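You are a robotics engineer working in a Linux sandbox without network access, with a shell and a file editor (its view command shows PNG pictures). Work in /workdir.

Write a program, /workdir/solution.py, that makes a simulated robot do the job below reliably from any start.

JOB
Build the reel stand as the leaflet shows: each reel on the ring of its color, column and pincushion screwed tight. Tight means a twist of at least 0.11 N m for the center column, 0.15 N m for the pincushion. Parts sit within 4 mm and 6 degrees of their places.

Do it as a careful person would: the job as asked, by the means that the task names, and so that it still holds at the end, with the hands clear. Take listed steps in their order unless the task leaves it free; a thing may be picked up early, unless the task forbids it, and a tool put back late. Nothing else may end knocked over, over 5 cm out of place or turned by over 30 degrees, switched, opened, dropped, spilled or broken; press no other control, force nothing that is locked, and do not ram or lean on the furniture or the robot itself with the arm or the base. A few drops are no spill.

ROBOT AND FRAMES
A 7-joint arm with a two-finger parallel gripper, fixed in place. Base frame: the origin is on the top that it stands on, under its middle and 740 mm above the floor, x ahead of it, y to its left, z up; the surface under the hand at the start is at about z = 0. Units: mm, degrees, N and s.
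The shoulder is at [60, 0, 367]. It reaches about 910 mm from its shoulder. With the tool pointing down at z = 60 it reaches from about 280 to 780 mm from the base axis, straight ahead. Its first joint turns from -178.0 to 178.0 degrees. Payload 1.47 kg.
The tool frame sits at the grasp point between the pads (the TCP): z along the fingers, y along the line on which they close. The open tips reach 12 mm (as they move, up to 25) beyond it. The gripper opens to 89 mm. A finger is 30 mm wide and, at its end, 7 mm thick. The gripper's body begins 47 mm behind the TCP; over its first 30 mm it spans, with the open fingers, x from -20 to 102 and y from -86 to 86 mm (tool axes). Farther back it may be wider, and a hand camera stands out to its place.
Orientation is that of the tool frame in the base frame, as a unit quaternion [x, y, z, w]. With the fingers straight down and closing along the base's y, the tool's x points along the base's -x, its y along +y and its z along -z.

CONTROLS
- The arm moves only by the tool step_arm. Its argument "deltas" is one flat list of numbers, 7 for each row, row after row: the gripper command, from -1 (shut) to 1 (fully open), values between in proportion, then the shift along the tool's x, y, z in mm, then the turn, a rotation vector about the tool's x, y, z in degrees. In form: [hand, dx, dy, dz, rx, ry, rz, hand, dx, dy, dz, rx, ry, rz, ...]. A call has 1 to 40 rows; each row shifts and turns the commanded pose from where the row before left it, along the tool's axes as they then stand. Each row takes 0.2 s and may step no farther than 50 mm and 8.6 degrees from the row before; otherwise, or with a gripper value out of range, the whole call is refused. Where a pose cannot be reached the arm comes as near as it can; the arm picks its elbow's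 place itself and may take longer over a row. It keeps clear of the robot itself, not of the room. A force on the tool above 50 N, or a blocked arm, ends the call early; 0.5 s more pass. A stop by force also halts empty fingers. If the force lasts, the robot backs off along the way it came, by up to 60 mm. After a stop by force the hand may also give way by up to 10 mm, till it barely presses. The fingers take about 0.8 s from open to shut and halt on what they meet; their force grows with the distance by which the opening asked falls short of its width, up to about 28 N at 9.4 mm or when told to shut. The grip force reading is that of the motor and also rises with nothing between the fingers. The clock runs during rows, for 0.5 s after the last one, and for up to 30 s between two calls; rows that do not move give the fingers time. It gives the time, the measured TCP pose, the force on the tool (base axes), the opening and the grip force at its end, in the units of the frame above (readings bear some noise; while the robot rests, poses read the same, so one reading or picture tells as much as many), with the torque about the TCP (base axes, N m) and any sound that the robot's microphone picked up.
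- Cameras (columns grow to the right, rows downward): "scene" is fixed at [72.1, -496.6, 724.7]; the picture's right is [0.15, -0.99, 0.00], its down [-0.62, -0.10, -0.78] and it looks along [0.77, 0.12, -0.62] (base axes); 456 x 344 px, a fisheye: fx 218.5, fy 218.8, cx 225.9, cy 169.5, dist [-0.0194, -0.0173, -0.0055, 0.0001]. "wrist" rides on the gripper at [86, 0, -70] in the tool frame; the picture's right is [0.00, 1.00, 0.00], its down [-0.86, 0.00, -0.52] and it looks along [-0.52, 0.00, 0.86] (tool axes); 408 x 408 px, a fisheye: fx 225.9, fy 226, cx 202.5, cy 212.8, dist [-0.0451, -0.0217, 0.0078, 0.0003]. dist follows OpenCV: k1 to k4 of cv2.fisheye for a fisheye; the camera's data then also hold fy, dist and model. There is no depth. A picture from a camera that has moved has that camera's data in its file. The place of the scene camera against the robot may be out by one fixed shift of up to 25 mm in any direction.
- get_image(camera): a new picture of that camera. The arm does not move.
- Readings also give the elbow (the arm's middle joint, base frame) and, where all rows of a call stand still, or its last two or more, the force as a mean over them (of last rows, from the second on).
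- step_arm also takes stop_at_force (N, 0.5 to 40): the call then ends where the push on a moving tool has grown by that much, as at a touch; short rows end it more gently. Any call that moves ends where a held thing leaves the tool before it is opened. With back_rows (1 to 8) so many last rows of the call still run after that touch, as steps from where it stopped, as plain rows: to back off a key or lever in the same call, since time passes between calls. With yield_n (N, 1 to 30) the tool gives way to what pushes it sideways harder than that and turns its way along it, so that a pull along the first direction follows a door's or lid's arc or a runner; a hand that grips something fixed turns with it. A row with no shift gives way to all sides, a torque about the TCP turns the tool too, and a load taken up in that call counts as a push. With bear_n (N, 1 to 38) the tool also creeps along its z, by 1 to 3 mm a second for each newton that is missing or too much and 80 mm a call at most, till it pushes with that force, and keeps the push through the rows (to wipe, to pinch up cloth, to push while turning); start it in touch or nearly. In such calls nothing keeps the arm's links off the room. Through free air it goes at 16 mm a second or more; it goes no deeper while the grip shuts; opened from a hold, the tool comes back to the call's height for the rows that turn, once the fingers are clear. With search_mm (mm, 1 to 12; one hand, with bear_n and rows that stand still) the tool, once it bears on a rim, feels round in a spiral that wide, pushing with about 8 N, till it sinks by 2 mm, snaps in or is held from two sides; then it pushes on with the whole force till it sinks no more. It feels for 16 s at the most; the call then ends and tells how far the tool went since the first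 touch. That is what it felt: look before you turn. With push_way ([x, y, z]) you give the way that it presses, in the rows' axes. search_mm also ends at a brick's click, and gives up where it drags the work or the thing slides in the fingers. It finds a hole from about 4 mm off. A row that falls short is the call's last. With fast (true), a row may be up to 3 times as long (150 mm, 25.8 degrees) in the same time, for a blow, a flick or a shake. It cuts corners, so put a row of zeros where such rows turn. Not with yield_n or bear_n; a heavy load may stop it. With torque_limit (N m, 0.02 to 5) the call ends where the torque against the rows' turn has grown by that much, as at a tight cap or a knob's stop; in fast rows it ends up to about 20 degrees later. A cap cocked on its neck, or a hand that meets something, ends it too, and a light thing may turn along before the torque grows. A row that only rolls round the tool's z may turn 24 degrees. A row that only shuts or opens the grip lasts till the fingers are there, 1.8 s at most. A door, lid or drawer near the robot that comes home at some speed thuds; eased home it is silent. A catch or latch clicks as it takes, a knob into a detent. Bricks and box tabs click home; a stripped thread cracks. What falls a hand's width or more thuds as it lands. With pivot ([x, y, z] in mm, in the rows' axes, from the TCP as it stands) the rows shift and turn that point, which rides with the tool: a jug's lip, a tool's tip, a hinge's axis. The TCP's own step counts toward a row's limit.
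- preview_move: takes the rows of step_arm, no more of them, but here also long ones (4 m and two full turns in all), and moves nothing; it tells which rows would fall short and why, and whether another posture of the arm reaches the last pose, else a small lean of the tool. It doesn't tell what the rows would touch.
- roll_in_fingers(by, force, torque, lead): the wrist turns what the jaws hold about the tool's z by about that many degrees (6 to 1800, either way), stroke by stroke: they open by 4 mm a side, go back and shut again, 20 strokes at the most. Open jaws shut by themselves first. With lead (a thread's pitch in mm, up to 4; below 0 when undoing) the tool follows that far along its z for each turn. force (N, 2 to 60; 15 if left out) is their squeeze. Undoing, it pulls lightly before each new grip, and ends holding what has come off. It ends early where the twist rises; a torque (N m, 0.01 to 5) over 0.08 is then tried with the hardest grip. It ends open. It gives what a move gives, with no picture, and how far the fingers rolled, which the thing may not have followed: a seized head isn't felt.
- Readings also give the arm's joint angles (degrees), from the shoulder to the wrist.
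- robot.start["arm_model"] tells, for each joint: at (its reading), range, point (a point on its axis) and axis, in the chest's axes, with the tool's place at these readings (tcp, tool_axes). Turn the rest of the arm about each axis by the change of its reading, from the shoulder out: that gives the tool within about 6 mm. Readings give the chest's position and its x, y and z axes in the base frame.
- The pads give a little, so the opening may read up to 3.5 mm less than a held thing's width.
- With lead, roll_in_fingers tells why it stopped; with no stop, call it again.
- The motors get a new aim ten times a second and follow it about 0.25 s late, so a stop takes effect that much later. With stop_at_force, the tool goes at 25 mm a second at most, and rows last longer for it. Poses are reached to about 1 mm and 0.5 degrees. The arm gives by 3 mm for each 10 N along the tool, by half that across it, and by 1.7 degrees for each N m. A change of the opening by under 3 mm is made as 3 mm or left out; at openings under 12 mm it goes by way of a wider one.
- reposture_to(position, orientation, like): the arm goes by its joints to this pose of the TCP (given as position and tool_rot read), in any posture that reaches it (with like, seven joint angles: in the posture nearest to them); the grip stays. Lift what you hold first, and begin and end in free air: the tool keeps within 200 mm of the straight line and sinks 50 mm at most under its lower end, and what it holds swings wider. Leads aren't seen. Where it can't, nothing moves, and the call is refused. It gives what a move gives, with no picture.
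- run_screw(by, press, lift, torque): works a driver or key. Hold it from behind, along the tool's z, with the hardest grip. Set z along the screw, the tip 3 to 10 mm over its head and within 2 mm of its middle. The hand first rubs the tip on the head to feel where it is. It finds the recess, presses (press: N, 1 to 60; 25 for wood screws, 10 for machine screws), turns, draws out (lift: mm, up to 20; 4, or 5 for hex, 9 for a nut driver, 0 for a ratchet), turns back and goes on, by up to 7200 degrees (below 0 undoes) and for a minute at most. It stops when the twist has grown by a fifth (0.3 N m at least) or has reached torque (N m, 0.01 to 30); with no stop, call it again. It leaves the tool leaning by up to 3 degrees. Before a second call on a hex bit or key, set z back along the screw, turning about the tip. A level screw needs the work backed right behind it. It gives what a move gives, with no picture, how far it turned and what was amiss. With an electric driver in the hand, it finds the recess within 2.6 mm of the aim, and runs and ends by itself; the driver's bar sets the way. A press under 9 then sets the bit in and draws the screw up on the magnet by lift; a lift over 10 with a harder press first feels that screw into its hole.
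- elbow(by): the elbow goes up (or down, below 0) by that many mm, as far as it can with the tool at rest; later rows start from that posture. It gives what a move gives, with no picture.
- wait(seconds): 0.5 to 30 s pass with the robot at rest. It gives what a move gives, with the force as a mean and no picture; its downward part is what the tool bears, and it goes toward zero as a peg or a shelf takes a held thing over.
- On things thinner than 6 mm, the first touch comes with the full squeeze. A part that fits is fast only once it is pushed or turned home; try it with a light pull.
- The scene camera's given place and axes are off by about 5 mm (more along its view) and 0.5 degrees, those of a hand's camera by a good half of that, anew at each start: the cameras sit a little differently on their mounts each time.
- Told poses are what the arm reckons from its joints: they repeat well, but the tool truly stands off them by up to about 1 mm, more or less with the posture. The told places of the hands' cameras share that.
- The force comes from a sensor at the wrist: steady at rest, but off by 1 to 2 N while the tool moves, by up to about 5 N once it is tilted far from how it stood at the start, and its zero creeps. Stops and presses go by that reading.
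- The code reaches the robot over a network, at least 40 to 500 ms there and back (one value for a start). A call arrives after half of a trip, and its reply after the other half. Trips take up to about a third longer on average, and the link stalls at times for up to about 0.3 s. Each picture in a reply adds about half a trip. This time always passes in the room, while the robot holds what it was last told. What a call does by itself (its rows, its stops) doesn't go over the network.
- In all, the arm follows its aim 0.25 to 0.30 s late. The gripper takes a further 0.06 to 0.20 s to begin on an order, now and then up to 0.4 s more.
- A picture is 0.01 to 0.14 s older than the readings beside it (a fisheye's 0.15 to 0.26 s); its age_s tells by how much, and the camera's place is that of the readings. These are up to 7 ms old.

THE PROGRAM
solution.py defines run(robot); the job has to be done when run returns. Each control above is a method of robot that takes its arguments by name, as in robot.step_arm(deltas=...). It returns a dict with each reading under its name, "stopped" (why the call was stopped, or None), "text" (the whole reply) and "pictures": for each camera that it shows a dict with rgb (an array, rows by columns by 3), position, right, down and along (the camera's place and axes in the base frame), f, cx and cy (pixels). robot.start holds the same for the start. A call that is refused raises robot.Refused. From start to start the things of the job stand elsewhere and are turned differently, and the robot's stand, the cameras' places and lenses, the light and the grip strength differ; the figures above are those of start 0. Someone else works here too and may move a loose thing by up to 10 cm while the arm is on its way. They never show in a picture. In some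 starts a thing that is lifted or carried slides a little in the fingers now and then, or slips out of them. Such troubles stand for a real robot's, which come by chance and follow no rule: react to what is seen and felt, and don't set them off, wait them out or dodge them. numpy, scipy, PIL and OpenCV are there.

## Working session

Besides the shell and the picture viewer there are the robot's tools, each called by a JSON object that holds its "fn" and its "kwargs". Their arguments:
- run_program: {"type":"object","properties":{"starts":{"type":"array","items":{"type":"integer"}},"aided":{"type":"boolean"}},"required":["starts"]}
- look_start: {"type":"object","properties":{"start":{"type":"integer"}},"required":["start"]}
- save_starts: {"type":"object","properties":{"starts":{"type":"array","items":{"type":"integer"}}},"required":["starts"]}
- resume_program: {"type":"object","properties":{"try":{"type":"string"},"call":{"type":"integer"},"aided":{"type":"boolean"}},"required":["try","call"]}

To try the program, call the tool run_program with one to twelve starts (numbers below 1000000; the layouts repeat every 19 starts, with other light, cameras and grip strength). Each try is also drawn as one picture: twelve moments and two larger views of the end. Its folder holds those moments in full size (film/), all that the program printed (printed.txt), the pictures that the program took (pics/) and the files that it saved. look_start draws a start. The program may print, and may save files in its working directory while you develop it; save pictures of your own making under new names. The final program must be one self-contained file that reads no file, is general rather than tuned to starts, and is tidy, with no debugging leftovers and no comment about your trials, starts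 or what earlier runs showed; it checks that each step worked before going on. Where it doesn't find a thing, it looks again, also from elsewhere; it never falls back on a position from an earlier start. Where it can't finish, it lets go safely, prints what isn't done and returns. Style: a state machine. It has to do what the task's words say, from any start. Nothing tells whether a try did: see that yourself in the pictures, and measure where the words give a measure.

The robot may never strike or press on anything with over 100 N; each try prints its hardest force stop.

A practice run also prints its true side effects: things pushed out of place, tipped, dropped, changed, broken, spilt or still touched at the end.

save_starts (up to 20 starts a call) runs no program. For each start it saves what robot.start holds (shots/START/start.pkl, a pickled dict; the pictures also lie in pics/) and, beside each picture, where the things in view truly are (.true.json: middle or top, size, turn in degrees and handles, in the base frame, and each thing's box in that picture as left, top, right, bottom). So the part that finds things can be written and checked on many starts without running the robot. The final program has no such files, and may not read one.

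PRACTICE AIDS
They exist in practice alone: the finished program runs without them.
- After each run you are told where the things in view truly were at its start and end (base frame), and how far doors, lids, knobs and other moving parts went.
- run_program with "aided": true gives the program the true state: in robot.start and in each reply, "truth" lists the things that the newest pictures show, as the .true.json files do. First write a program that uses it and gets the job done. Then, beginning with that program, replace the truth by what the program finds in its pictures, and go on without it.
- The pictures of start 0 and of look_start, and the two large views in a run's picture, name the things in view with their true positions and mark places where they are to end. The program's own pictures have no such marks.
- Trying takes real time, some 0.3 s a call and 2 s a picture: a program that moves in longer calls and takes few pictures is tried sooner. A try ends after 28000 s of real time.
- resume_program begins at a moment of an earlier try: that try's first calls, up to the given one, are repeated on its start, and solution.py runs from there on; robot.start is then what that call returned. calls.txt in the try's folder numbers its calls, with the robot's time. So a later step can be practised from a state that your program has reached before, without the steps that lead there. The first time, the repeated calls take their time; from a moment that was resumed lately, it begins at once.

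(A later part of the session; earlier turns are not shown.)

```bash
cd /workdir; sed -n 1,330p src/h_job.py
```

```text
# ---------------------------------------------------------------- the job

NUDGES = [(0, 0), (0, 0), (1, 0), (-1, 0), (0, 1), (0, -1), (2, 0), (-2, 0),       # where a hole is felt for
          (1.2, 1.2), (-1.2, -1.2), (1.2, -1.2), (-1.2, 1.2)]
AROUND = [(0, -230), (0, 230), (0, 0), (-200, -300), (-200, 300),                  # where a part is looked for,
          (0, 480), (0, -480), (220, 200), (-250, 0)]                              # in the foot's frame
LONG = 50                                   # a part that goes on farther than this runs down a rod
STRAIGHT = 13.5                             # a wrist that is bent less than this is nearly straight
PATIENCE = 10                               # failures in one step before the job is given up


class Job:
    """The state machine. Each state is a method that returns the next one."""

    def __init__(self, robot):
        self.robot, self.arm = robot, Arm(robot)
        self.room, self.steps = Room(self.arm.chain, robot.start["pictures"]["scene"]["position"]), leaflet_steps()
        self.mount = np.zeros(6)            # the wrist camera's shift and turn on its mount
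        self.hue = None                     # the hue of the table top in its pictures
        self.floor = HIGH                   # the height above which the hand travels
        self.views = []                     # the views that the next state builds on
        self.part = self.held = None        # the part in work: on the table, and in the tool frame
        self.sag = UP                       # which way was down, in the tool frame, when it was last seen there
        self.purpose, self.misses = FIT, 0  # what it is picked up for, and how often the fingers did not get it
        self.haunts, self.blanks = [], []   # where the part is still to be sought, and where it was not

    def run(self):
        state = self.find_foot
        while state:
            try:
                state = state()
            except Exception as trouble:    # a refused call or a fit that breaks down is a failure like any other
                state = None if state == self.park else self.note(trouble)
        print(f"Not done: {', '.join(step.name for step in self.steps)}." if self.steps else "The reel stand is built.")

    @property
    def step(self):
        return self.steps[0]

    def note(self, trouble):
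        """Counts a failure and picks the state that deals with it."""
        if not self.steps:
            print(f"The last look at the stand failed: {trouble}.")
            return self.park
        print(f"{self.step.name}: {trouble}")
        self.step.failures += 1
        if self.step.failures < PATIENCE:
            return self.recover
        return self.give_up if self.step.failures < PATIENCE + 4 else self.park

    # -- moving and looking

    def go(self, place, frame, like):
        """Rises, swings over and sinks to a pose, feeling for what may be in the way."""
        arm = self.arm
        self.room.failed.append((place, frame))
        hand, pads = hand_points(arm.width, self.held)
        above = np.clip(self.floor - (place + hand @ frame.T)[:, 2].min(), 0, 50) * UP
        joints = arm.chain.inverse((place + above)[None], frame[None], like[None])[0][0]
        arm.swing(self.room.route(arm.joints, joints, hand, pads, self.floor))
        if not arm.near(place, frame) and arm.feel(place, 7, 5, frame):
            raise Trouble(f"the hand did not get there ({arm.stopped})")
        self.room.failed.pop()

    def snap(self):
        """A view from where the hand is, once it is at rest."""
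        self.arm.rest()
        return View(self.robot.get_image(camera="wrist")["pictures"]["wrist"], self.arm.width, self.mount, self.hue)

    def inspect(self, target, count, distance=170, screened=True):
        """Views of a place from several sides."""
        arm, views = self.arm, []
        if not self.held and arm.hand < 1:
            arm.rise(CRUISE + 50)
            arm.grip(OPEN)
        for _ in range(count):
            earlier = [view.eye for view in views]
            self.go(*self.room.vantage(target, distance, self.floor, earlier, arm.joints, self.held, arm.width))
            views.append(self.snap().cut_out(self.room.screens) if screened else self.snap())
        return views

    def refit_stand(self, views, others=()):
        """Brings the stand's pose up to date; false if it is no longer there."""
        others, stand = [*others, *self.room.loose], self.room.stand
        stand = fit(stand, views, [2, 2, 0.01, 0.003, 0.003, 2], others, (4, 2, 2))
        if match(stand, views, others)[0] < (0.42 if len(views) > 1 else 0.3):
            return False
        self.room.stand = stand
        return True

    def leaning(self, rod, views, others):
        """A rod in its hole in the foot, leaning as the views show it."""
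        foot = self.room.stand.foot
        holes = [foot.place + foot.frame @ at + 10 * UP for at in RINGS.values()]
        hole = min(holes, key=lambda hole: length(hole - rod.place))
        leans = [Body(ROD, hole, turn(lean)) for lean in combos(*[np.arange(-6, 7, 1.5)] * 2, [0]) if length(lean) < 7]
        rod = max(leans, key=lambda body: match(body, views, others)[0] - 0.01 * body.tilt)
        return fit(rod, views, [0.3, 0.3, 0.05, 0.5, 0.5, 0.01], others, (2, 2))

    def refit_rods(self, views):
        """Brings the lean of the rods in the foot up to date."""
        parts = self.room.stand.parts
        self.room.stand = Stand([self.leaning(part, views, [other for other in parts if other is not part])
                                 if part.shape is ROD else part for part in parts])

    def refind_stand(self):
        """Finds the stand again after it was moved."""
        stand = self.room.stand
        views = self.inspect(stand.middle, 3, 300)
        span = combos(np.arange(-12, 13, 3), np.arange(-12, 13, 3), [0])
        tried = [stand] + [stand.moved(foot.middle - stand.middle, turn_between(stand.foot.frame, foot.frame))
                           for _, foot in find(FOOT, views, stand.middle, 200, wanted=2)]
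        tried = [s.moved(span[match(s, views, (), span).argmax()]) for s in tried]
        self.room.stand = max((fit(s, views, SLIDING) for s in tried), key=lambda s: match(s, views)[0])
        if not self.refit_stand(views):
            raise Trouble("the stand is not to be seen")

    def spot(self, shape, views, centre, reach, wanted=1):
        """The best matches of a shape between the things that are known."""
        return find(shape, views, centre, reach, self.room.bodies() + self.room.screens, wanted)

    def look_around(self, body, views):
        """Notes a part as loose if the views show it near the place where it was missed."""
        for score, found in self.spot(body.shape, views, body.middle, 130)[:1]:
            if score > 0.8 * body.shape.sure:
                self.room.loose.append(found)

    def refit_loose(self, views, centre):
        """Brings the poses of the loose parts near a centre up to date, and forgets those that are gone."""
        room = self.room
        for body in [b for b in room.loose if length(b.middle - centre) < 170 and shown_twice(views, b.middle)]:
            room.loose.remove(body)
            others, near = room.bodies(), best_views(views, body.middle, 3)
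            settled = settle(body, near, others)
            if loose_match(settled, near, others)[0] > 0.65 * body.shape.sure:
                room.loose.append(settled)
            else:
                self.look_around(body, views)

    def in_hand(self):
        """The held part where it now is."""
        return self.held.carried(self.arm.place, self.arm.frame)

    def refit_held(self, view):
        """Finds how the part sits in the fingers, and returns it where it now is."""
        arm = self.arm
        if arm.width < self.step.width - 4:
            raise Trouble("it slipped out of the fingers")
        part = seat_in_fingers(self.in_hand(), view, arm.place, arm.frame, self.room.stand.parts, arm.frame @ self.sag)
        self.held, self.sag = part.within(arm.place, arm.frame), -UP @ arm.frame
        return part

    def hold_at(self, goal, shift=0):
        """The hand's pose that puts the held part at a goal."""
        frame = goal.frame @ self.held.frame.T
        return goal.place + shift - frame @ self.held.place, frame

    def let_go(self):
        """Opens the fingers and draws them back."""
        arm = self.arm
        self.held = None
        arm.grip(max(self.step.width + 9, arm.width))
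        arm.follow([(arm.place - 50 * arm.frame[:, 2], arm.aim[1])], 12)

    # -- states: getting to know the table

    def find_foot(self):
        """Looks down from a fan of high poses till the foot and the leaflet are found."""
        arm, room = self.arm, self.room
        around = bearing(arm.place - SHOULDER)
        yaws = [yaw for yaw in around % 30 + np.arange(-150, 121, 30) if abs(yaw) < 125]
        room.stand, room.leaflet, room.walls, self.floor = None, None, [], HIGH
        self.hue = table_hue([self.robot.start["pictures"]["wrist"]["rgb"], *(view.rgb for view in self.views)])
        arm.rise(HIGH - 40)
        self.views = [self.snap()]
        if abs(arm.joints[0] - around) > 20:
            arm.swing(arm.chain.raised(np.linspace(arm.joints, [around, -10, 0, 130, 0, 58, 0], 5)[1:], HIGH - 20))
        while yaws:
            yaw = min(yaws, key=lambda a: abs(a - around) + 0.2 * abs(a))
            yaws.remove(yaw)
            legs = int(abs(yaw - arm.joints[0]) / 32) + 1
            arm.swing([lookout(a) for a in np.linspace(arm.joints[0], yaw, legs + 1)[1:]])
            self.views.append(self.snap())
            if len(self.views) > 2 and not room.stand:
                for score, foot in find(FOOT, self.views, SHOULDER, 760)[:1]:
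                    if score > FOOT.sure and shown_twice(self.views, foot.top):
                        room.stand, around = Stand([foot]), bearing(foot.place + 170 * foot.frame[:, 0] - SHOULDER)
                        across = foot.frame[:, 1]
                        yaws = [a for a in yaws if abs((SHOULDER + 400 * heading(a) - foot.place) @ across) < 570]
            if len(self.views) > 3 and room.stand:
                leaflet = find_leaflet(self.views, room.stand.middle * [1, 1, 0])
                enough = 0.6 if any(abs(a - around) < 60 for a in yaws) else 0.4
                if edge_match(leaflet, self.views)[0] > enough and shown_twice(self.views, leaflet.front):
                    room.leaflet = leaflet
                    room.fence()
                    break
        if not room.leaflet:
            raise Trouble(f"the {'leaflet' if room.stand else 'foot'} is not to be seen")
        self.floor = CRUISE
        return self.measure_foot

    def measure_foot(self):
        """Close views of the foot give its pose, the camera's seat on its mount and the leaflet's edge."""
        room, foot = self.room, self.room.stand.foot
        near = self.inspect(foot.top, 4, screened=False)
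        if match(settle(foot, near), near)[0] < 0.6:
            raise Trouble("the foot is not where it was")
        foot = settle(foot, near)
        wide = [view for view in self.views if match(settle(foot, [view]), [view])[0] > 0.7]
        self.mount, foot, error = calibrate(foot, near + wide, self.mount)
        if error > 0.45:
            raise Trouble("the views of the foot do not agree")
        room.stand, self.views = Stand([foot]), near + self.views
        for view in self.views:
            view.remount(self.mount)
        self.views += self.inspect(room.leaflet.front, 1, 260, screened=False)
        room.leaflet = room.leaflet.fitted(self.views)
        room.fence()
        return self.survey

    def survey(self):
        """Finds the parts on both sides of the foot, and the bare places on the table."""
        room, foot = self.room, self.room.stand.foot
        views = [view.cut_out(room.screens) for view in self.views]
        for side in (-230, 230):
            views += self.inspect(foot.place + side * foot.frame[:, 1], 3, 300)
        room.loose = []
        for shape in (CUSHION, PLATE, *REELS.values(), ROD, COLUMN, THIMBLE):
            wanted = 3 if shape is ROD else 1
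            room.loose += likely(self.spot(shape, views, foot.place, 500, wanted), 0.65 * shape.sure, wanted)
        rods = np.array([body.place for body in room.loose if body.shape is ROD and body.tilt < 10]).reshape(-1, 3)
        if len(rods) > 1:
            row = max((a - b for a in rods for b in rods), key=length)
            half = [min(length(row), 100) / 2 + 28, 14, 16]
            room.rack = Box(rods.mean(0) * [1, 1, 0] + 16 * UP, half, turn(bearing(row) * UP))
        room.ground = Ground(views, foot.place)
        return self.begin_step

    # -- states: fetching a part

    def begin_step(self):
        """Starts the search for the part of the next step afresh."""
        if not self.steps:
            return self.review
        foot = self.room.stand.foot
        self.haunts, self.blanks = self.step.lost + [foot.place + foot.frame @ [x, y, 0] for x, y in AROUND], []
        return self.locate

    def locate(self):
        """Looks closely at the place where the part is thought to be."""
        room, shape = self.room, self.step.shape
        guesses = [body for body in room.loose if body.shape is shape]
        if not guesses:
            return self.seek
        distances = [length(body.middle - room.stand.middle) for body in guesses]
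        guess = guesses[np.argmin([far + 9 * body.tilt * (far > 100) for body, far in zip(guesses, distances)])]
        try:
            views = self.views = self.inspect(guess.middle, 3)
        except Trouble:
            if self.step.failures < 2:
                raise
            room.loose.remove(guess)        # a guess that cannot be looked at must not hold up the search
            self.blanks.append(guess.middle)
            return self.locate
        room.loose.remove(guess)
        self.refit_loose(views, guess.middle)
        if length(guess.middle - room.stand.middle) < 190 and not self.refit_stand(views):
            self.refind_stand()
        for score, self.part in self.spot(shape, views, guess.middle, 130)[:1]:
            moved = length(self.part.middle - guess.middle)
            if score > shape.sure * (0.9 - 0.03 * self.step.failures - 0.25 * ramp(moved, 8, 4)):
                room.loose.append(self.part)
                return self.pick if moved < 45 else self.locate
        self.blanks.append(guess.middle)
        if len(self.blanks) == 1:
            self.haunts.insert(0, guess.middle * [1, 1, 0])
        return self.locate

    def seek(self):
        """Searches the next piece of the table for the part."""
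        room, shape = self.room, self.step.shape
        if not self.haunts:
            raise Trouble("it is not to be seen")
        centre = self.haunts.pop(0)
        try:
            views = self.inspect(centre, 3, 260)
        except Trouble:
            return self.seek
        fresh = [(score, body) for score, body in self.spot(shape, views, centre, 300, 2)
                 if all(length(body.middle - blank) > 20 for blank in self.blanks)]
        room.loose += likely(fresh, shape.sure * (0.65 - 0.03 * self.step.failures))
        return self.locate

    def pick(self):
        """Takes the part, after a last look that it is still there."""
        arm, room, step = self.arm, self.room, self.step
        plan = room.plan(self.part, step, self.views, arm.joints) if self.misses < 2 else None
        step.pickups += 1
        if step.pickups > PATIENCE:
            raise Trouble("it does not come to lie well")
        if not plan:
            return self.drag
        grasp, self.purpose, way_out = plan
        if self.purpose == SHIFT and step.pickups > 1:
            room.ground.shun(self.part.middle)
        arm.grip(grasp.opening)
        ahead = grasp.frame[:, 2]
        self.go(grasp.place - 45 * ahead, grasp.frame, grasp.joints)
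        view, others = self.snap(), room.bodies(self.part)
        seen = fit(self.part, [view], [0.5, 0.5, 0.01, 0.003, 0.003, 0.3], others)
        place = grasp.place + seen.middle - self.part.middle
        enough = step.seen / (1.5 + step.failures)
        if loose_match(seen, [view], others)[0] < enough or length(place - grasp.place) > 3.5:
            raise Trouble("it has moved")
        room.failed.append((grasp.place, grasp.frame))
        self.misses += 1
        low = step.shape is ROD and self.part.tilt > 60     # so low that the tips have to go right down beside it
        if arm.feel(place - 2 * low * UP, 4, 4, grasp.frame):
            if length(arm.place - place) > 12:
                raise Trouble("the fingers met something above it")
            if not low:
                arm.move(arm.place - (1.5 + tip_reach(step.width) - tip_reach(grasp.opening)) * ahead)
        arm.grip(0)
        if abs(arm.width - step.width) > 3:
            arm.grip(grasp.opening)
            raise Trouble("the fingers missed it")
        self.held = between_pads(grasp.held.carried(place, grasp.frame).within(arm.place, arm.frame))
        self.sag, self.misses = -UP @ arm.frame, 0
        room.loose = [body for body in room.loose if body.shape is not step.shape or
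                      step.shape is ROD and body is not self.part]
```

```bash
cd /workdir; sed -n 331,641p src/h_job.py
```

```text
        room.failed.pop()
        if way_out.any():
            arm.move(arm.place + way_out, step=6)
        arm.rise(arm.place[2] + 35, 10)
        return self.insert if self.purpose == FIT else self.set_down

    def drag(self):
        """Draws a part that the fingers cannot get round toward the open, with their shut tips on its top."""
        arm, self.misses = self.arm, 0
        if self.part.shape is ROD and self.part.tilt < 10:
            raise Trouble("the hand cannot get at it")
        place, frame, joints, shift = self.room.tug(self.part, arm.joints)
        arm.grip(0)
        self.go(place + 25 * UP, frame, joints)
        if arm.feel(place - 6 * UP, 2.5, 1.5) and arm.place[2] < place[2] + 6:
            arm.follow([(arm.place + shift, frame)], 2.0, bear_n=4, push_way=(-UP @ frame).tolist())
        arm.rise(arm.place[2] + 40, 10)
        return self.locate

    def set_down(self):
        """Puts the part on a free spot, from where it can be taken better."""
        arm, room, step = self.arm, self.room, self.step
        self.refit_held(self.snap())
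        for purpose, frame in ((self.purpose, arm.frame), (SHIFT, tool_frame(0, 0))):
            goals = room.goals(purpose, step, self.held, arm.place, frame)
            cost, goal, place, frame, joints = room.placings(self.held, step.width, goals, arm.joints)
            if cost < np.inf:
                break
        else:
            raise Trouble("there is no room to put it down")
        self.go(place + 35 * UP, frame, joints)
        self.refit_held(self.snap())
        place, frame = self.hold_at(goal)
        arm.move(place + 25 * UP, frame)
        if not arm.feel(place - 25 * UP, 2.5, 1.5) or arm.place[2] > place[2] + 12 + 3 * step.failures:
            room.ground.shun(goal.middle)
            raise Trouble("the spot is no bare table")
        part = self.in_hand()
        room.loose.append(part.moved(-part.lowest * UP))
        arm.move(arm.place + 0.5 * UP)
        self.let_go()
        return self.locate

    # -- states: putting a part on

    def gauge(self, goal):
        """A rod that has slid along its length looks much the same, so its end is felt for beside its hole."""
        arm = self.arm
        place, _ = self.hold_at(goal, 10 * unit((goal.place - self.room.stand.foot.place) * [1, 1, 0]))
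        arm.move(place + (arm.place[2] - place[2]) * UP)
        if arm.feel(place, 3, 2):
            rod = self.in_hand()
            self.held = rod.moved((DECK - rod.place[2]) * rod.axis).within(arm.place, arm.frame)
        arm.rise(arm.place[2] + 15)

    def line_up(self, seat, height, nudge):
        """Brings the held part over its seat (given on the foot) by sight. Returns the seat and the way from it
        to where the part enters."""
        arm, room = self.arm, self.room
        for _ in range(3):
            view = self.snap()
            part = self.refit_held(view)
            if not self.refit_stand([view], [part]):
                self.refind_stand()
                raise Trouble("the stand has moved")
            goal, mouth = seat.carried(room.stand.foot.place, room.stand.foot.frame), np.zeros(3)
            for rod in room.stand.parts:
                if rod.shape is ROD and seat.shape in REELS.values() and length((rod.place - goal.place)[:2]) < 10:
                    mouth = (rod.top - goal.place) * [1, 1, 0]
            place, frame = self.hold_at(goal, mouth + nudge + (height - goal.place[2]) * UP)
            done = length((place - arm.place)[:2]) < 1.5 and abs(place[2] - arm.place[2]) < 3
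            if arm.feel(place, 4, 4, frame):
                raise Trouble("it touched too early")
            if done:
                break
        return goal, mouth + nudge

    def lower(self, goal, mouth):
        """Lowers the held part from over its mouth toward its goal. Where it sticks halfway, it is shifted
        a little, or turned if it has more holes than one."""
        arm, step = self.arm, self.step
        depth, spins = step.entry - step.rest, (2.5, -2.5, 5, -5, 0, 0, 3.5, -3.5, 7, -7)
        legs = [mouth + (depth - 12) * UP, 0.7 * mouth + 20 * UP] if depth > LONG else []
        end, frame = self.hold_at(goal, (0 if legs else mouth) - 3 * UP)
        if not any(arm.feel(self.hold_at(goal, leg)[0], 3, 3) for leg in legs):
            arm.feel(end, 3, 2)
        for k, spin in enumerate(spins):
            above = self.in_hand().place[2] - step.rest
            if not 4 < above < depth - 14:
                break
            turned = goal.moved(0, spin * UP * bool(step.shape.fold))
            way = heading(137 * k)
            place, twisted = self.hold_at(turned, 2.5 * way if legs else mouth + 0.2 * min(k, 4) * way)
            arm.move(arm.place + 2 * UP)
            arm.move(place + (above + 2) * UP, twisted)
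            if not arm.feel(place + (above - 6) * UP, 3, 2):
                arm.feel(end, 3, 2, frame)

    def insert(self):
        """Lowers the part onto its seat; where it lands on a rim, tries again close by."""
        arm, room, step = self.arm, self.room, self.step
        depth, highest, taken = step.entry - step.rest, -np.inf, self.held.axis
        for attempt, nudge in enumerate(NUDGES):
            if attempt and depth > LONG:
                views = self.inspect(room.stand.foot.place + 85 * UP, 2)
                self.refit_stand(views)
                self.refit_rods(views)
            gauging = step.shape is ROD and (attempt + bool(step.failures)) % 2
            if not attempt or depth > LONG or gauging:
                cost, goal, place, frame, joints = room.placings(self.held, step.width, room.seats(step), arm.joints)
                if cost == np.inf:
                    raise Trouble("the hand has no room at the stand")
                seat = goal.within(room.stand.foot.place, room.stand.foot.frame)
                self.go(place + (depth + 40) * UP, frame, joints)
                if gauging:
                    self.gauge(goal)
            across = unit(frame[:, 1] * [1, 1, 0])
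            offset = step.play * (nudge[0] * np.cross(UP, across) + nudge[1] * across)
            goal, mouth = self.line_up(seat, step.entry + 12, offset)
            off_axis = angle(self.held.axis, -UP) > 4 or abs(self.held.place[0]) > 3
            if angle(self.held.axis, taken) > 15 or step.lead and off_axis:
                raise Trouble("it sits askew in the fingers")
            self.lower(goal, mouth)
            touched = arm.stopped
            above = self.refit_held(self.snap()).place[2] - step.rest
            if above < min(4, depth / 2) or above < min(7, highest - 0.8 * depth):
                arm.move(arm.place + 0.5 * UP)
                if step.lead:
                    return self.screw
                self.let_go()
                return self.check
            highest = max(highest, above)
            arm.feel(arm.place + (depth + 12 - above) * UP, 8, 4)
            if not touched:
                raise Trouble("the hand does not get down there")
        raise Trouble("it does not go on")

    def centre_on_screw(self, back=0, height=None):
        """Opens the fingers and sets the hand on the axis of the stand, rolled back by some degrees."""
        arm = self.arm
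        height = height or arm.place[2]
        arm.grip(self.step.width + 9)
        frame = tipped(-arm.frame[:, 2]).T @ arm.frame @ turn(-back * UP)
        arm.follow([(self.room.stand.foot.place + height * UP, frame)])

    def screw(self):
        """Runs the part down its thread, a few strokes at a time, till the twist rises."""
        arm, step = self.arm, self.step
        self.held, turns = None, (step.rest - step.home) / step.lead + 2
        if abs(arm.joints[5]) < STRAIGHT:
            return self.screw_by_strokes
        for by in [120] + [360] * int(turns + 0.5):
            arm.read(self.robot.roll_in_fingers(by=by, force=20, torque=0.13, lead=step.lead))
            if length((arm.place - self.room.stand.middle)[:2]) > 6:
                raise Trouble("the hand has drawn the stand aside")
            stopped = arm.stopped
            self.centre_on_screw()
            if stopped and by > 120:
                break
        return self.tighten

    def screw_by_strokes(self):
        """With the wrist nearly straight the hand does not keep its place while it rolls,
        so it is set on the axis anew for each quarter turn."""
        arm, step = self.arm, self.step
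        height = arm.place[2]
        for stroke in range(int(4 * (step.rest - step.home) / step.lead) + 10):
            self.centre_on_screw(90 * (arm.joints[6] > 0), height)
            arm.grip(step.width - 4)
            goal = self.room.stand.foot.place + (height - step.lead / 4) * UP
            if not arm.follow([(goal, arm.aim[1] @ turn(90 * UP))], torque_limit=0.13) and stroke:
                break
        return self.tighten

    def tighten(self):
        """Twists with the hardest grip till the part comes to a firm stop, and reads the twist at the wrist."""
        arm, step = self.arm, self.step
        for _ in range(3):
            self.centre_on_screw(back=70 * (arm.joints[6] > 100))
            slack, twists = arm.twist, []
            arm.grip(0)
            if abs(arm.width - step.width) > 4:
                raise Trouble("the fingers missed it")
            for _ in range(32):
                arm.follow([(arm.aim[0], arm.aim[1] @ turn(0.8 * UP))])
                twists.append(slack - arm.twist)
                if arm.stopped or twists[-1] > step.firm:
                    break
            step.twist = max(twists)
            if step.twist > min(step.firm, 2.4 * step.tight):
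                break
        self.let_go()
        return self.check

    def seated(self, seat, views):
        """The part of this step, fitted to the views near its seat."""
        step, others = self.step, self.room.stand.parts
        if step.shape is ROD:
            return self.leaning(seat, views, others)
        rises = np.outer(np.arange(0, step.rest - step.home + 1), UP)
        spin = max(range(-15, 16) if step.shape.fold else [0], key=lambda s: match(seat.moved(0, s * UP), views)[0])
        part = seat.moved(rises[match(seat, views, others, rises).argmax()], spin * UP)
        for _ in range(2):
            part = fit(part, views, [1, 1, 0.7, 0.5, 0.5, 0.1], others)
        return part

    def check(self):
        """Looks whether the part of this step sits at its place."""
        room, step = self.room, self.step
        views = self.inspect(room.home(step).middle, 2)
        if not self.refit_stand(views, [room.home(step)]):
            self.refind_stand()
            return self.check
        seat = room.home(step)
        part = self.seated(seat, views)
        off, spin = part.place - seat.place, turn_between(seat.frame, part.frame)[2] * bool(step.shape.fold)
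        if match(part, views, room.stand.parts)[0] < step.seen or length(off[:2]) > 3.8 or part.tilt > 8:
            print(f"{step.name}: not at its place")
            self.look_around(seat, views)
            step.failures += 1
            return self.begin_step if step.failures < PATIENCE else self.give_up
        if abs(spin) > 2.5 + step.failures // 3 or step.lead and (off[2] > 3 or step.twist < 1.15 * step.tight):
            self.part = part
            return self.take_up
        print(f"{step.name}: in place, {length(off):.1f} mm and {part.tilt:.1f} degrees off"
              + f", tightened with {step.twist:.2f} N m" * bool(step.lead))
        room.stand = Stand(room.stand.parts + [part if step.shape is ROD else seat])
        if PLATE not in [body.shape for body in room.stand.parts]:
            self.refit_rods(views)
        room.loose = [body for body in room.loose if body.shape is not step.shape or step.shape is ROD]
        room.failed = []
        self.steps.pop(0)
        return self.begin_step

    def take_up(self):
        """Goes back to a part that is on the stand, but not yet tight or not square with the foot."""
        arm, room, step, part = self.arm, self.room, self.step, self.part
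        step.failures += 1
        if step.failures >= PATIENCE:
            return self.give_up
        held, seat = Body(step.shape, step.grips[0] * UP, turn([180, 0, 0])), room.home(step)
        seats = [seat.moved((part.place[2] - step.home) * UP, spin * UP) for spin in range(0, 360, 20)]
        cost, _, place, frame, joints = room.placings(held, step.width, seats, arm.joints)
        if cost == np.inf:
            raise Trouble("the hand has no room at the stand")
        arm.grip(step.width + 15)
        self.go(place + 70 * UP, frame, joints)
        if arm.feel(place, 4, 4):
            raise Trouble("the fingers met something above it")
        if step.lead:
            return self.screw
        arm.grip(0)
        arm.follow([(arm.aim[0], turn(turn_between(part.frame, seat.frame)[2] * UP) @ arm.aim[1])], swing=1.5)
        self.let_go()
        return self.check

    # -- states: trouble and the end

    def recover(self):
        """Gets clear after a failure and goes on from what is found."""
        arm, room, step = self.arm, self.room, self.step
        if not room.ground:
            return self.find_foot
        arm.rest(2)
        if self.held and arm.width > step.width - 4:
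            room.failed.append((arm.place, arm.frame))
            arm.rise(min(arm.place[2] + 30, 200), 10)
            if self.purpose == FIT and (step.failures % 2 or step.shape is ROD):
                return self.insert
            self.purpose = STAND_UP if step.failures % 4 < 3 else SHIFT
            return self.set_down
        if self.held:
            step.lost, step.pickups = [arm.place * [1, 1, 0]], 0
        dropped, self.held = self.held, None
        if arm.place[2] < CRUISE + 60:
            self.let_go()
        if length((arm.place - room.stand.middle)[:2]) < 110 and (dropped or step.lead or step.shape is PLATE):
            step.failures -= 1
            return self.check
        return self.begin_step

    def review(self):
        """A last look at the whole stand."""
        stand = self.room.stand
        views = self.inspect(stand.middle + 50 * UP, 4, 200)
        self.refit_stand(views)
        for part in self.room.stand.parts[1:]:
            others = self.room.bodies(part)
            if part.shape not in (ROD, COLUMN) and match(part, views, others)[0] < 0.5 * part.shape.sure:
                print(f"The {part.shape.name} no longer shows at its place.")
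        return self.park

    def give_up(self):
        """Puts down what is held: on a free spot or, failing that, on what lies below."""
        arm, step = self.arm, self.step
        if self.held and arm.width > step.width - 4:
            self.purpose = SHIFT if step.failures % 2 else STAND_UP
            if step.failures < PATIENCE + 3:
                self.set_down()
            elif arm.feel(arm.place * [1, 1, 0], 3, 4):
                self.let_go()
        return self.park

    def park(self):
        """Takes the hand up and clear of the things."""
        self.arm.rise(HIGH - 40)
        return None


def run(robot):
    Job(robot).run()
```

```bash
cd /workdir; cat src/a_head.py src/b_arm.py src/e_parts.py
```

```text
"""Builds the reel stand with a 7-joint arm and its wrist camera.

The program is a state machine (class Job). Each round it looks at the stand, takes the first
step of the leaflet that is not done, finds and fetches that part, fits it, and checks the result.
Parts are found by fitting their outlines to pictures from several sides.
Units are mm, degrees, N and N m; the table top is z = 0.
"""
from contextlib import suppress
from functools import partial

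import cv2
import numpy as np
from scipy.optimize import least_squares
from scipy.spatial.transform import Rotation

UP = np.array([0.0, 0.0, 1.0])
CAMERA = np.array([86.0, 0.0, -70.0])       # wrist camera in the tool frame
CAMERA_FRAME = np.array([[0, 1, 0], [-0.857, 0, -0.515], [-0.515, 0, 0.857]]).T
SIGHT = np.array([-0.47, 0.0, 0.883])       # its clearest line of sight, tool frame
SHOULDER = np.array([60.0, 0.0, 367.0])
FOLDED = 176.0                              # the elbow is not bent further than this
OPEN = 88.8                                 # widest opening of the fingers
CRUISE = 105.0                              # hand and load travel above this height
HIGH = 285.0                                # above all that stands on the table


class Trouble(Exception):
    """A step did not work out and may be tried again."""


# ---------------------------------------------------------------- geometry

def length(v):
    return np.linalg.norm(v, axis=-1)


def unit(v):
    v = np.asarray(v, float)
    return v / (length(v)[..., None] + 1e-12)


def heading(degrees):
    a = np.radians(degrees)
    return np.stack([np.cos(a), np.sin(a), 0 * a], -1)


def bearing(v):
    return np.degrees(np.arctan2(v[..., 1], v[..., 0]))


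def angle(a, b):
    return np.degrees(np.arccos(np.clip((unit(a) * unit(b)).sum(-1), -1, 1)))


def turn(vector):
    """Rotation matrix of a rotation vector in degrees."""
    return Rotation.from_rotvec(vector, degrees=True).as_matrix()


def turn_between(a, b):
    """Rotation vector, in the axes of a, that takes frame a to frame b."""
    return Rotation.from_matrix(np.swapaxes(a, -1, -2) @ b).as_rotvec(degrees=True)


def tipped(axis):
    """The least rotation that takes the vertical to this axis."""
    return turn(unit(np.cross(UP, axis) + [1e-9, 0, 0]) * angle(UP, axis)[..., None])


def tool_frame(yaw, lean):
    """Fingers down with the camera toward yaw, then leaned so that the camera rises."""
    return turn(np.multiply.outer(yaw, UP)) @ np.diag([1.0, -1, -1]) @ turn(np.multiply.outer(lean, [0, 1.0, 0]))


def combos(*axes):
    """All combinations of the given values, one per row."""
    return np.stack(np.meshgrid(*axes, indexing="ij"), -1).reshape(-1, len(axes)).astype(float)


def tip_reach(opening):
    """How far the finger tips reach beyond the TCP."""
    return np.sqrt(55.0 ** 2 - (35.5 - (OPEN - opening) / 2) ** 2) - 30.0


def hand_blocks(opening):
    """The hand as boxes in the tool frame: low and high corner of each, the fingers first."""
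    half, tip = opening / 2, tip_reach(opening)
    blocks = []
    for side in (-1, 1):
        for x, inner, outer, back, front in ((15, half, half + 7, tip - 14, tip),
                                             (15, half, half + 12, tip - 39, tip - 14),
                                             (14, half + 1, half + 27, tip - 60, tip - 39),
                                             (19, 20, max(half + 42, 62), -90, tip - 60)):
            blocks.append(((-x, min(side * inner, side * outer), back), (x, max(side * inner, side * outer), front)))
    return np.array(blocks + [((-20, -50, -77), (20, 50, -47)), ((-38, -54, -190), (38, 54, -72)),
                              ((66, -20, -100), (104, 20, -58)), ((38, -9, -180), (96, 9, -100)),
                              ((-76, -24, -140), (-38, 24, -85))], float)


def block_points(block, spacing):
    """Points on the faces of a box."""
    points = combos(*(np.linspace(a, b, int((b - a) / spacing) + 2) for a, b in block.T))
    return points[((points == block[0]) | (points == block[1])).any(1)]


# ---------------------------------------------------------------- the arm

class Chain:
    """Kinematics of the arm, for many poses at once."""

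    def __init__(self, model):
        points = np.array([*model["point"], model["tcp"]], float)
        axes, tool = unit(model["axis"]), np.array(model["tool_axes"], float).T
        for j, reading in enumerate(model["at"]):
            back = turn(-reading * axes[j])
            points[j + 1:] = (points[j + 1:] - points[j]) @ back.T + points[j]
            axes[j + 1:], tool = axes[j + 1:] @ back.T, back @ tool
        self.points, self.axes = points + SHOULDER * UP, axes
        self.tool = Rotation.from_matrix(tool).as_matrix()
        self.low, self.high = np.array(model["range"], float).T + np.outer([1, -1], [8, 8, 8, 0, 8, 8, 8])

    def forward(self, joints):
        """Joint points (the TCP last), joint axes and tool frame."""
        frame, points, axes = np.eye(3)[None], [np.tile(self.points[0], (len(joints), 1))], []
        for j, axis in enumerate(self.axes):
            frame = frame @ turn(joints[:, j, None] * axis)
            axes.append(frame @ axis)
            points.append(points[-1] + frame @ (self.points[j + 1] - self.points[j]))
        return np.stack(points, 1), np.stack(axes, 1), frame @ self.tool

    def step_toward(self, joints, places, frames, weights, free, drift=0.0):
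        """One step of the free joints toward the poses. Weights tell how much a miss counts: along x, y and z,
        about them, and in the fold of the elbow. Returns the new joint angles and the misses."""
        points, axes, reached = self.forward(joints)
        fold = np.minimum(FOLDED - joints[:, 3:4], 0)
        spin = turn_between(np.eye(3), frames @ reached.swapaxes(1, 2))
        miss = np.hstack([places - points[:, 7], spin, fold]) * weights
        slope = np.concatenate([np.radians(np.cross(axes, points[:, 7:] - points[:, :7])), axes,
                                (fold[..., None] < 0) * np.eye(7)[:, 3:4]], 2) * np.outer(free, weights)
        drift = (2 - joints) * drift
        rest = miss - (drift[:, None] @ slope)[:, 0]
        damped = slope.swapaxes(1, 2) @ slope + 1e-3 * np.eye(7)
        step = drift + (slope @ np.linalg.solve(damped, rest[..., None]))[..., 0]
        return np.clip(joints + step / np.maximum(1, abs(step).max(1, keepdims=True) / 20), self.low, self.high), miss

    def inverse(self, places, frames, joints=None):
        """Joint angles near the given ones, or else with the elbow up, and whether they reach the poses.
        Where the elbow would fold too far, it swings out to the side."""
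        fresh = joints is None
        if fresh:
            joints = np.tile([0.0, 15, 0, 125, 0, 40, 0], (len(places), 1))
            joints[:, 0] = bearing(places - 250 * frames[:, :, 2] - SHOULDER)
            joints[:, 6] = (joints[:, 0] - bearing(frames[:, :, 1]) + 90) % 360 - 180
        for remaining in range(28 if fresh else 14, 0, -1):
            drift = np.array([0, 0, 0.3, 0, 0.1, 0, 0]) * (fresh and remaining > 6)
            joints, miss = self.step_toward(joints, places, frames, [0.2, 0.2, 0.2, 1, 1, 1, 0.5], np.ones(7), drift)
        return joints, (length(miss[:, :6]) < 0.3) & (joints[:, 3] < FOLDED + 3.5)

    def raised(self, joints, height):
        """These postures with the tool lifted to a height. It may tilt for that, but the wrist never flips over."""
        points, _, frames = self.forward(joints)
        places = np.maximum(points[:, 7], [-np.inf, -np.inf, height])
        for _ in range(8):
            joints = self.step_toward(joints, places, frames, [0.6, 0.6, 2, 1, 1, 1, 6], [1, 1, 0, 1, 0, 1, 0])[0]
        return joints


class Arm:
    """Moves the tool, and keeps track of the commanded pose that the rows build on."""

    def __init__(self, robot):
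        self.robot, self.chain, self.hand = robot, Chain(robot.start["arm_model"]), 1.0
        self.read(robot.start)

    def read(self, reply, aim=None):
        """Takes over the readings of a reply. The aim is kept if the tool has come close to it."""
        self.place, self.frame = np.array(reply["position"], float), Rotation.from_quat(reply["tool_rot"]).as_matrix()
        self.joints, self.width = np.array(reply["joint angles"], float), reply["width"]
        self.force, self.twist = np.array(reply["contact_force"], float), self.frame[:, 2] @ reply["wrist_torque"]
        self.stopped, self.aim = reply["stopped"], (self.place, self.frame)
        if aim is not None and not self.stopped and self.near(*aim):
            self.aim = (aim[0] + 0.3 * (self.place - aim[0]), aim[1] @ turn(0.3 * turn_between(aim[1], self.frame)))

    def near(self, place, frame):
        return length(place - self.place) < 2.5 and length(turn_between(frame, self.frame)) < 1.5

    def follow(self, poses, step=35.0, swing=8.0, **options):
        """Runs straight from pose to pose; true if nothing stopped the tool."""
        rows, (place, frame) = [], self.aim
        for goal, goal_frame in poses:
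            spin = turn_between(frame, goal_frame)
            count = int(max(length(goal - place) / step, length(spin) / swing)) + 1
            shift = (goal - place) / count
            for _ in range(count):
                row = [self.hand, *(shift @ frame), *(spin / count)]
                place, frame = place + shift, frame @ turn(spin / count)
                rows.append((row, (place, frame)))
        for first in range(0, len(rows), 40):
            batch = rows[first:first + 40]
            self.read(self.robot.step_arm(deltas=[float(x) for row, _ in batch for x in row], **options), batch[-1][1])
            if self.stopped or length(self.place - batch[-1][1][0]) > 25:
                return False
        return True

    def move(self, place, frame=None, step=35.0):
        """A straight move through free air."""
        frame = self.aim[1] if frame is None else frame
        for _ in range(3):
            self.follow([(place, frame)], step)
            if self.stopped:
                raise Trouble(f"the arm was stopped ({self.stopped})")
            if self.near(place, frame):
                return
        raise Trouble("the arm does not reach its goal")

    def rise(self, height, step=35.0):
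        """Goes straight up to a height, or as near to it as the joints allow."""
        if height > self.place[2] + 2:
            self.follow([(self.aim[0] + (height - self.place[2]) * UP, self.aim[1])], step)
            if self.stopped:
                raise Trouble(f"the arm was stopped ({self.stopped})")

    def feel(self, place, force=3.0, step=2.0, frame=None):
        """A slow straight move that ends at a touch; true if it touched."""
        return not self.follow([(place, self.aim[1] if frame is None else frame)], step, stop_at_force=force)

    def swing(self, postures):
        """Goes from posture to posture with all joints turning evenly. Where it is blocked, it goes back one leg."""
        for posture in postures:
            before = self.joints
            self.take(posture)
            if reason := self.stopped:
                if "left the tool" not in reason:
                    self.take(before)
                raise Trouble(f"the arm was stopped ({reason})")

    def take(self, posture):
        """Goes to a posture by the joints or, where the robot's own body forbids that, along a straight line."""
        points, _, frames = self.chain.forward(posture[None])
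        place, frame = points[0, 7], frames[0]
        orientation = Rotation.from_matrix(frame).as_quat().tolist()
        with suppress(self.robot.Refused):
            reply = self.robot.reposture_to(position=place.tolist(), orientation=orientation, like=posture.tolist())
            self.read(reply, (place, frame))
            if "robot's body" not in (self.stopped or ""):
                return
        start = self.aim
        self.follow([(place, frame)])
        if self.stopped or abs(self.joints - posture)[:4].max() > 20:
            self.follow([start])
            raise Trouble("the arm finds no way there")

    def rest(self, rows=1):
        """Stands still for some rows."""
        self.read(self.robot.step_arm(deltas=[self.hand, 0, 0, 0, 0, 0, 0] * rows), self.aim)

    def grip(self, opening):
        self.hand = float(np.clip(2 * opening / OPEN - 1, -1, 1))
        self.rest(1)
        self.rest(2)


# ---------------------------------------------------------------- the parts

RINGS = {GREEN: 41 * heading(0), RED: 41 * heading(120), BLUE: 41 * heading(240)}       # in the foot's frame
PEG = 65 * heading(180)
DECK = 26.2                                 # height of the foot's top
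LEVELS = (0, 8, DECK)                       # table, board, foot

FOOT = Shape("foot", [(0, 0, 0), (83, 0, 0), (86, 4, 0), (84, 13, 0), (78.5, DECK, 0), (0, DECK, 0)],
             cue=(GREEN, RINGS[GREEN] + DECK * UP, 12), rests=[(0, 48, [0])], sure=0.8,
             discs=[(*at[:2], DECK, 22.4, tone) for tone, at in RINGS.items()], fold=1)
COLUMN = Shape("centre column",
               [(0, 0, BROWN), (12.9, 0, BROWN), (12.9, 13, BROWN), (11.6, 16, BROWN), (12.4, 22, BROWN),
                (12, 47, BROWN), (11, 54, BROWN), (12.9, 57.5, BROWN), (12.9, 61.5, BROWN),
                (3.3, 61.5, BRASS), (3.3, 90, BRASS), (0, 90, 0)],
               cue=(BRASS, 76 * UP, 4), sure=0.7,
               rests=[(90, 40, LEVELS), (0, 1, LEVELS), (78, 30, [0]), (101, 30, [0])])
ROD = Shape("rod", [(0, 0, BRASS), (2, 0, BRASS), (3, 2, BRASS), (3, 85, BRASS), (2, 87, BRASS), (0, 87, 0)],
            cue=(BRASS, 44 * UP, 3), sure=0.42,
            rests=[(0, 1, [9]), (90, 60, LEVELS), (83, 60, [0]), (70, 60, [0])])
REELS = {tone: Shape(f"{name} reel",
                     [(0, 0, DARK), (5.1, 0, PALE), (17.2, 0, 0), (17.2, 3.5, 0), (16.4, 3.5, tone),
                      (16.4, 42.5, 0), (17.2, 42.5, 0), (17.2, 46, PALE), (5.1, 46, DARK), (0, 46, 0)],
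                     cue=(tone, 23 * UP, 9), sure=0.75,
                     rests=[(0, 1, LEVELS), (90, 24, LEVELS),
                            (15, 8, [0]), (35, 12, [0]), (55, 16, [0]), (76, 20, [0])])
         for tone, name in ((GREEN, "green"), (RED, "red"), (BLUE, "blue"))}
THIMBLE = Shape("thimble", [(0, 0, 0), (9.8, 0, 0), (9, 3, 0), (7.7, 18, WHITE), (5.5, 21, WHITE), (0, 22, 0)],
                cue=(STEEL, 18 * UP, 4), sure=0.63,
                rests=[(0, 1, LEVELS), (97, 12, LEVELS), (180, 1, LEVELS)])
PLATE = Shape("top plate",
              [(0, 0, BROWN), (52.3, 0, BROWN), (52.3, 6, BROWN), (16.7, 6, BROWN), (16.7, 18, BROWN),
               (4.4, 18, DARK), (0, 18, 0)],
              cue=(DARK, 6 * UP, 3), sure=0.75,
              rests=[(0, 8, (17, 8, 0)), (12, 12, (0, 8)), (25, 16, (0, 8))],
              discs=[(*at[:2], 6, 4.4, 0) for at in RINGS.values()], fold=3)
CUSHION = Shape("pincushion",
                [(0, 0, DARK), (3.8, 0, BROWN), (15, 0, BROWN), (26.3, 7.6, BROWN), (25.8, 17.5, RED),
                 (27.5, 22.5, RED), (27.5, 29.5, RED), (22.3, 38.3, RED), (5.8, 44.4, GREEN), (0, 45, 0)],
                cue=(RED, 28 * UP, 14), sure=0.8,
                rests=[(0, 1, LEVELS), *((tilt, 18, (0, 8)) for tilt in (15, 34, 60, 85, 120, 160)), (180, 1, LEVELS)])


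class Step:
    """One part of the leaflet and how it is put on.

    Its bottom meets the stand at the height entry and ends at the height home, over spot. It is gripped at one
    of the heights grips, where it is width wide, with the hand leaning against its axis by lean at most. Its
    hole is felt for in steps of play. A match above seen tells that it is there. A screwed part rests on its
    thread at the height rest. It needs the twist tight, and is twisted up to firm, to the end of its thread."""

    def __init__(self, name, shape, spot, entry, home, grips, width, lean, play, seen,
                 rest=None, lead=0.0, tight=0.0, firm=0.0):
        self.name, self.shape, self.spot, self.entry, self.home = name, shape, spot, entry, home
        self.grips, self.width, self.lean, self.play, self.seen = grips, width, lean, play, seen
        self.rest, self.lead, self.tight, self.firm = rest or home, lead, tight, firm
        self.failures, self.pickups, self.twist = 0, 0, 0.0
        self.lost = []                      # where the part last left the fingers


def leaflet_steps():
    """The steps in the order of the leaflet."""
    middle = np.zeros(3)
    return [Step("centre column", COLUMN, middle, entry=41, home=DECK, grips=(52, 42, 32), width=25.5, lean=0,
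                 play=1.4, seen=0.5, rest=30, lead=1.5, tight=0.11, firm=0.36),
            *(Step(f"rod for the {REELS[tone].name}", ROD, at, entry=DECK, home=10, grips=(72, 80, 58, 44), width=6.1,
                   lean=90, play=1.5, seen=0.33) for tone, at in RINGS.items()),
            *(Step(REELS[tone].name, REELS[tone], at, entry=97, home=DECK, grips=(40, 30, 48), width=33.4,
                   lean=30, play=2.2, seen=0.6) for tone, at in RINGS.items()),
            Step("thimble", THIMBLE, PEG, entry=41, home=DECK, grips=(30, 22, 12, 3), width=17.9, lean=45,
                 play=3.0, seen=0.31),
            Step("top plate", PLATE, middle, entry=116, home=86, grips=(32.5,), width=33.8, lean=0,
                 play=1.4, seen=0.48),
            Step("pincushion", CUSHION, middle, entry=116, home=104, grips=(28, 20), width=55.1, lean=0,
                 play=1.4, seen=0.55, rest=111.5, lead=1.25, tight=0.15, firm=0.28)]
```

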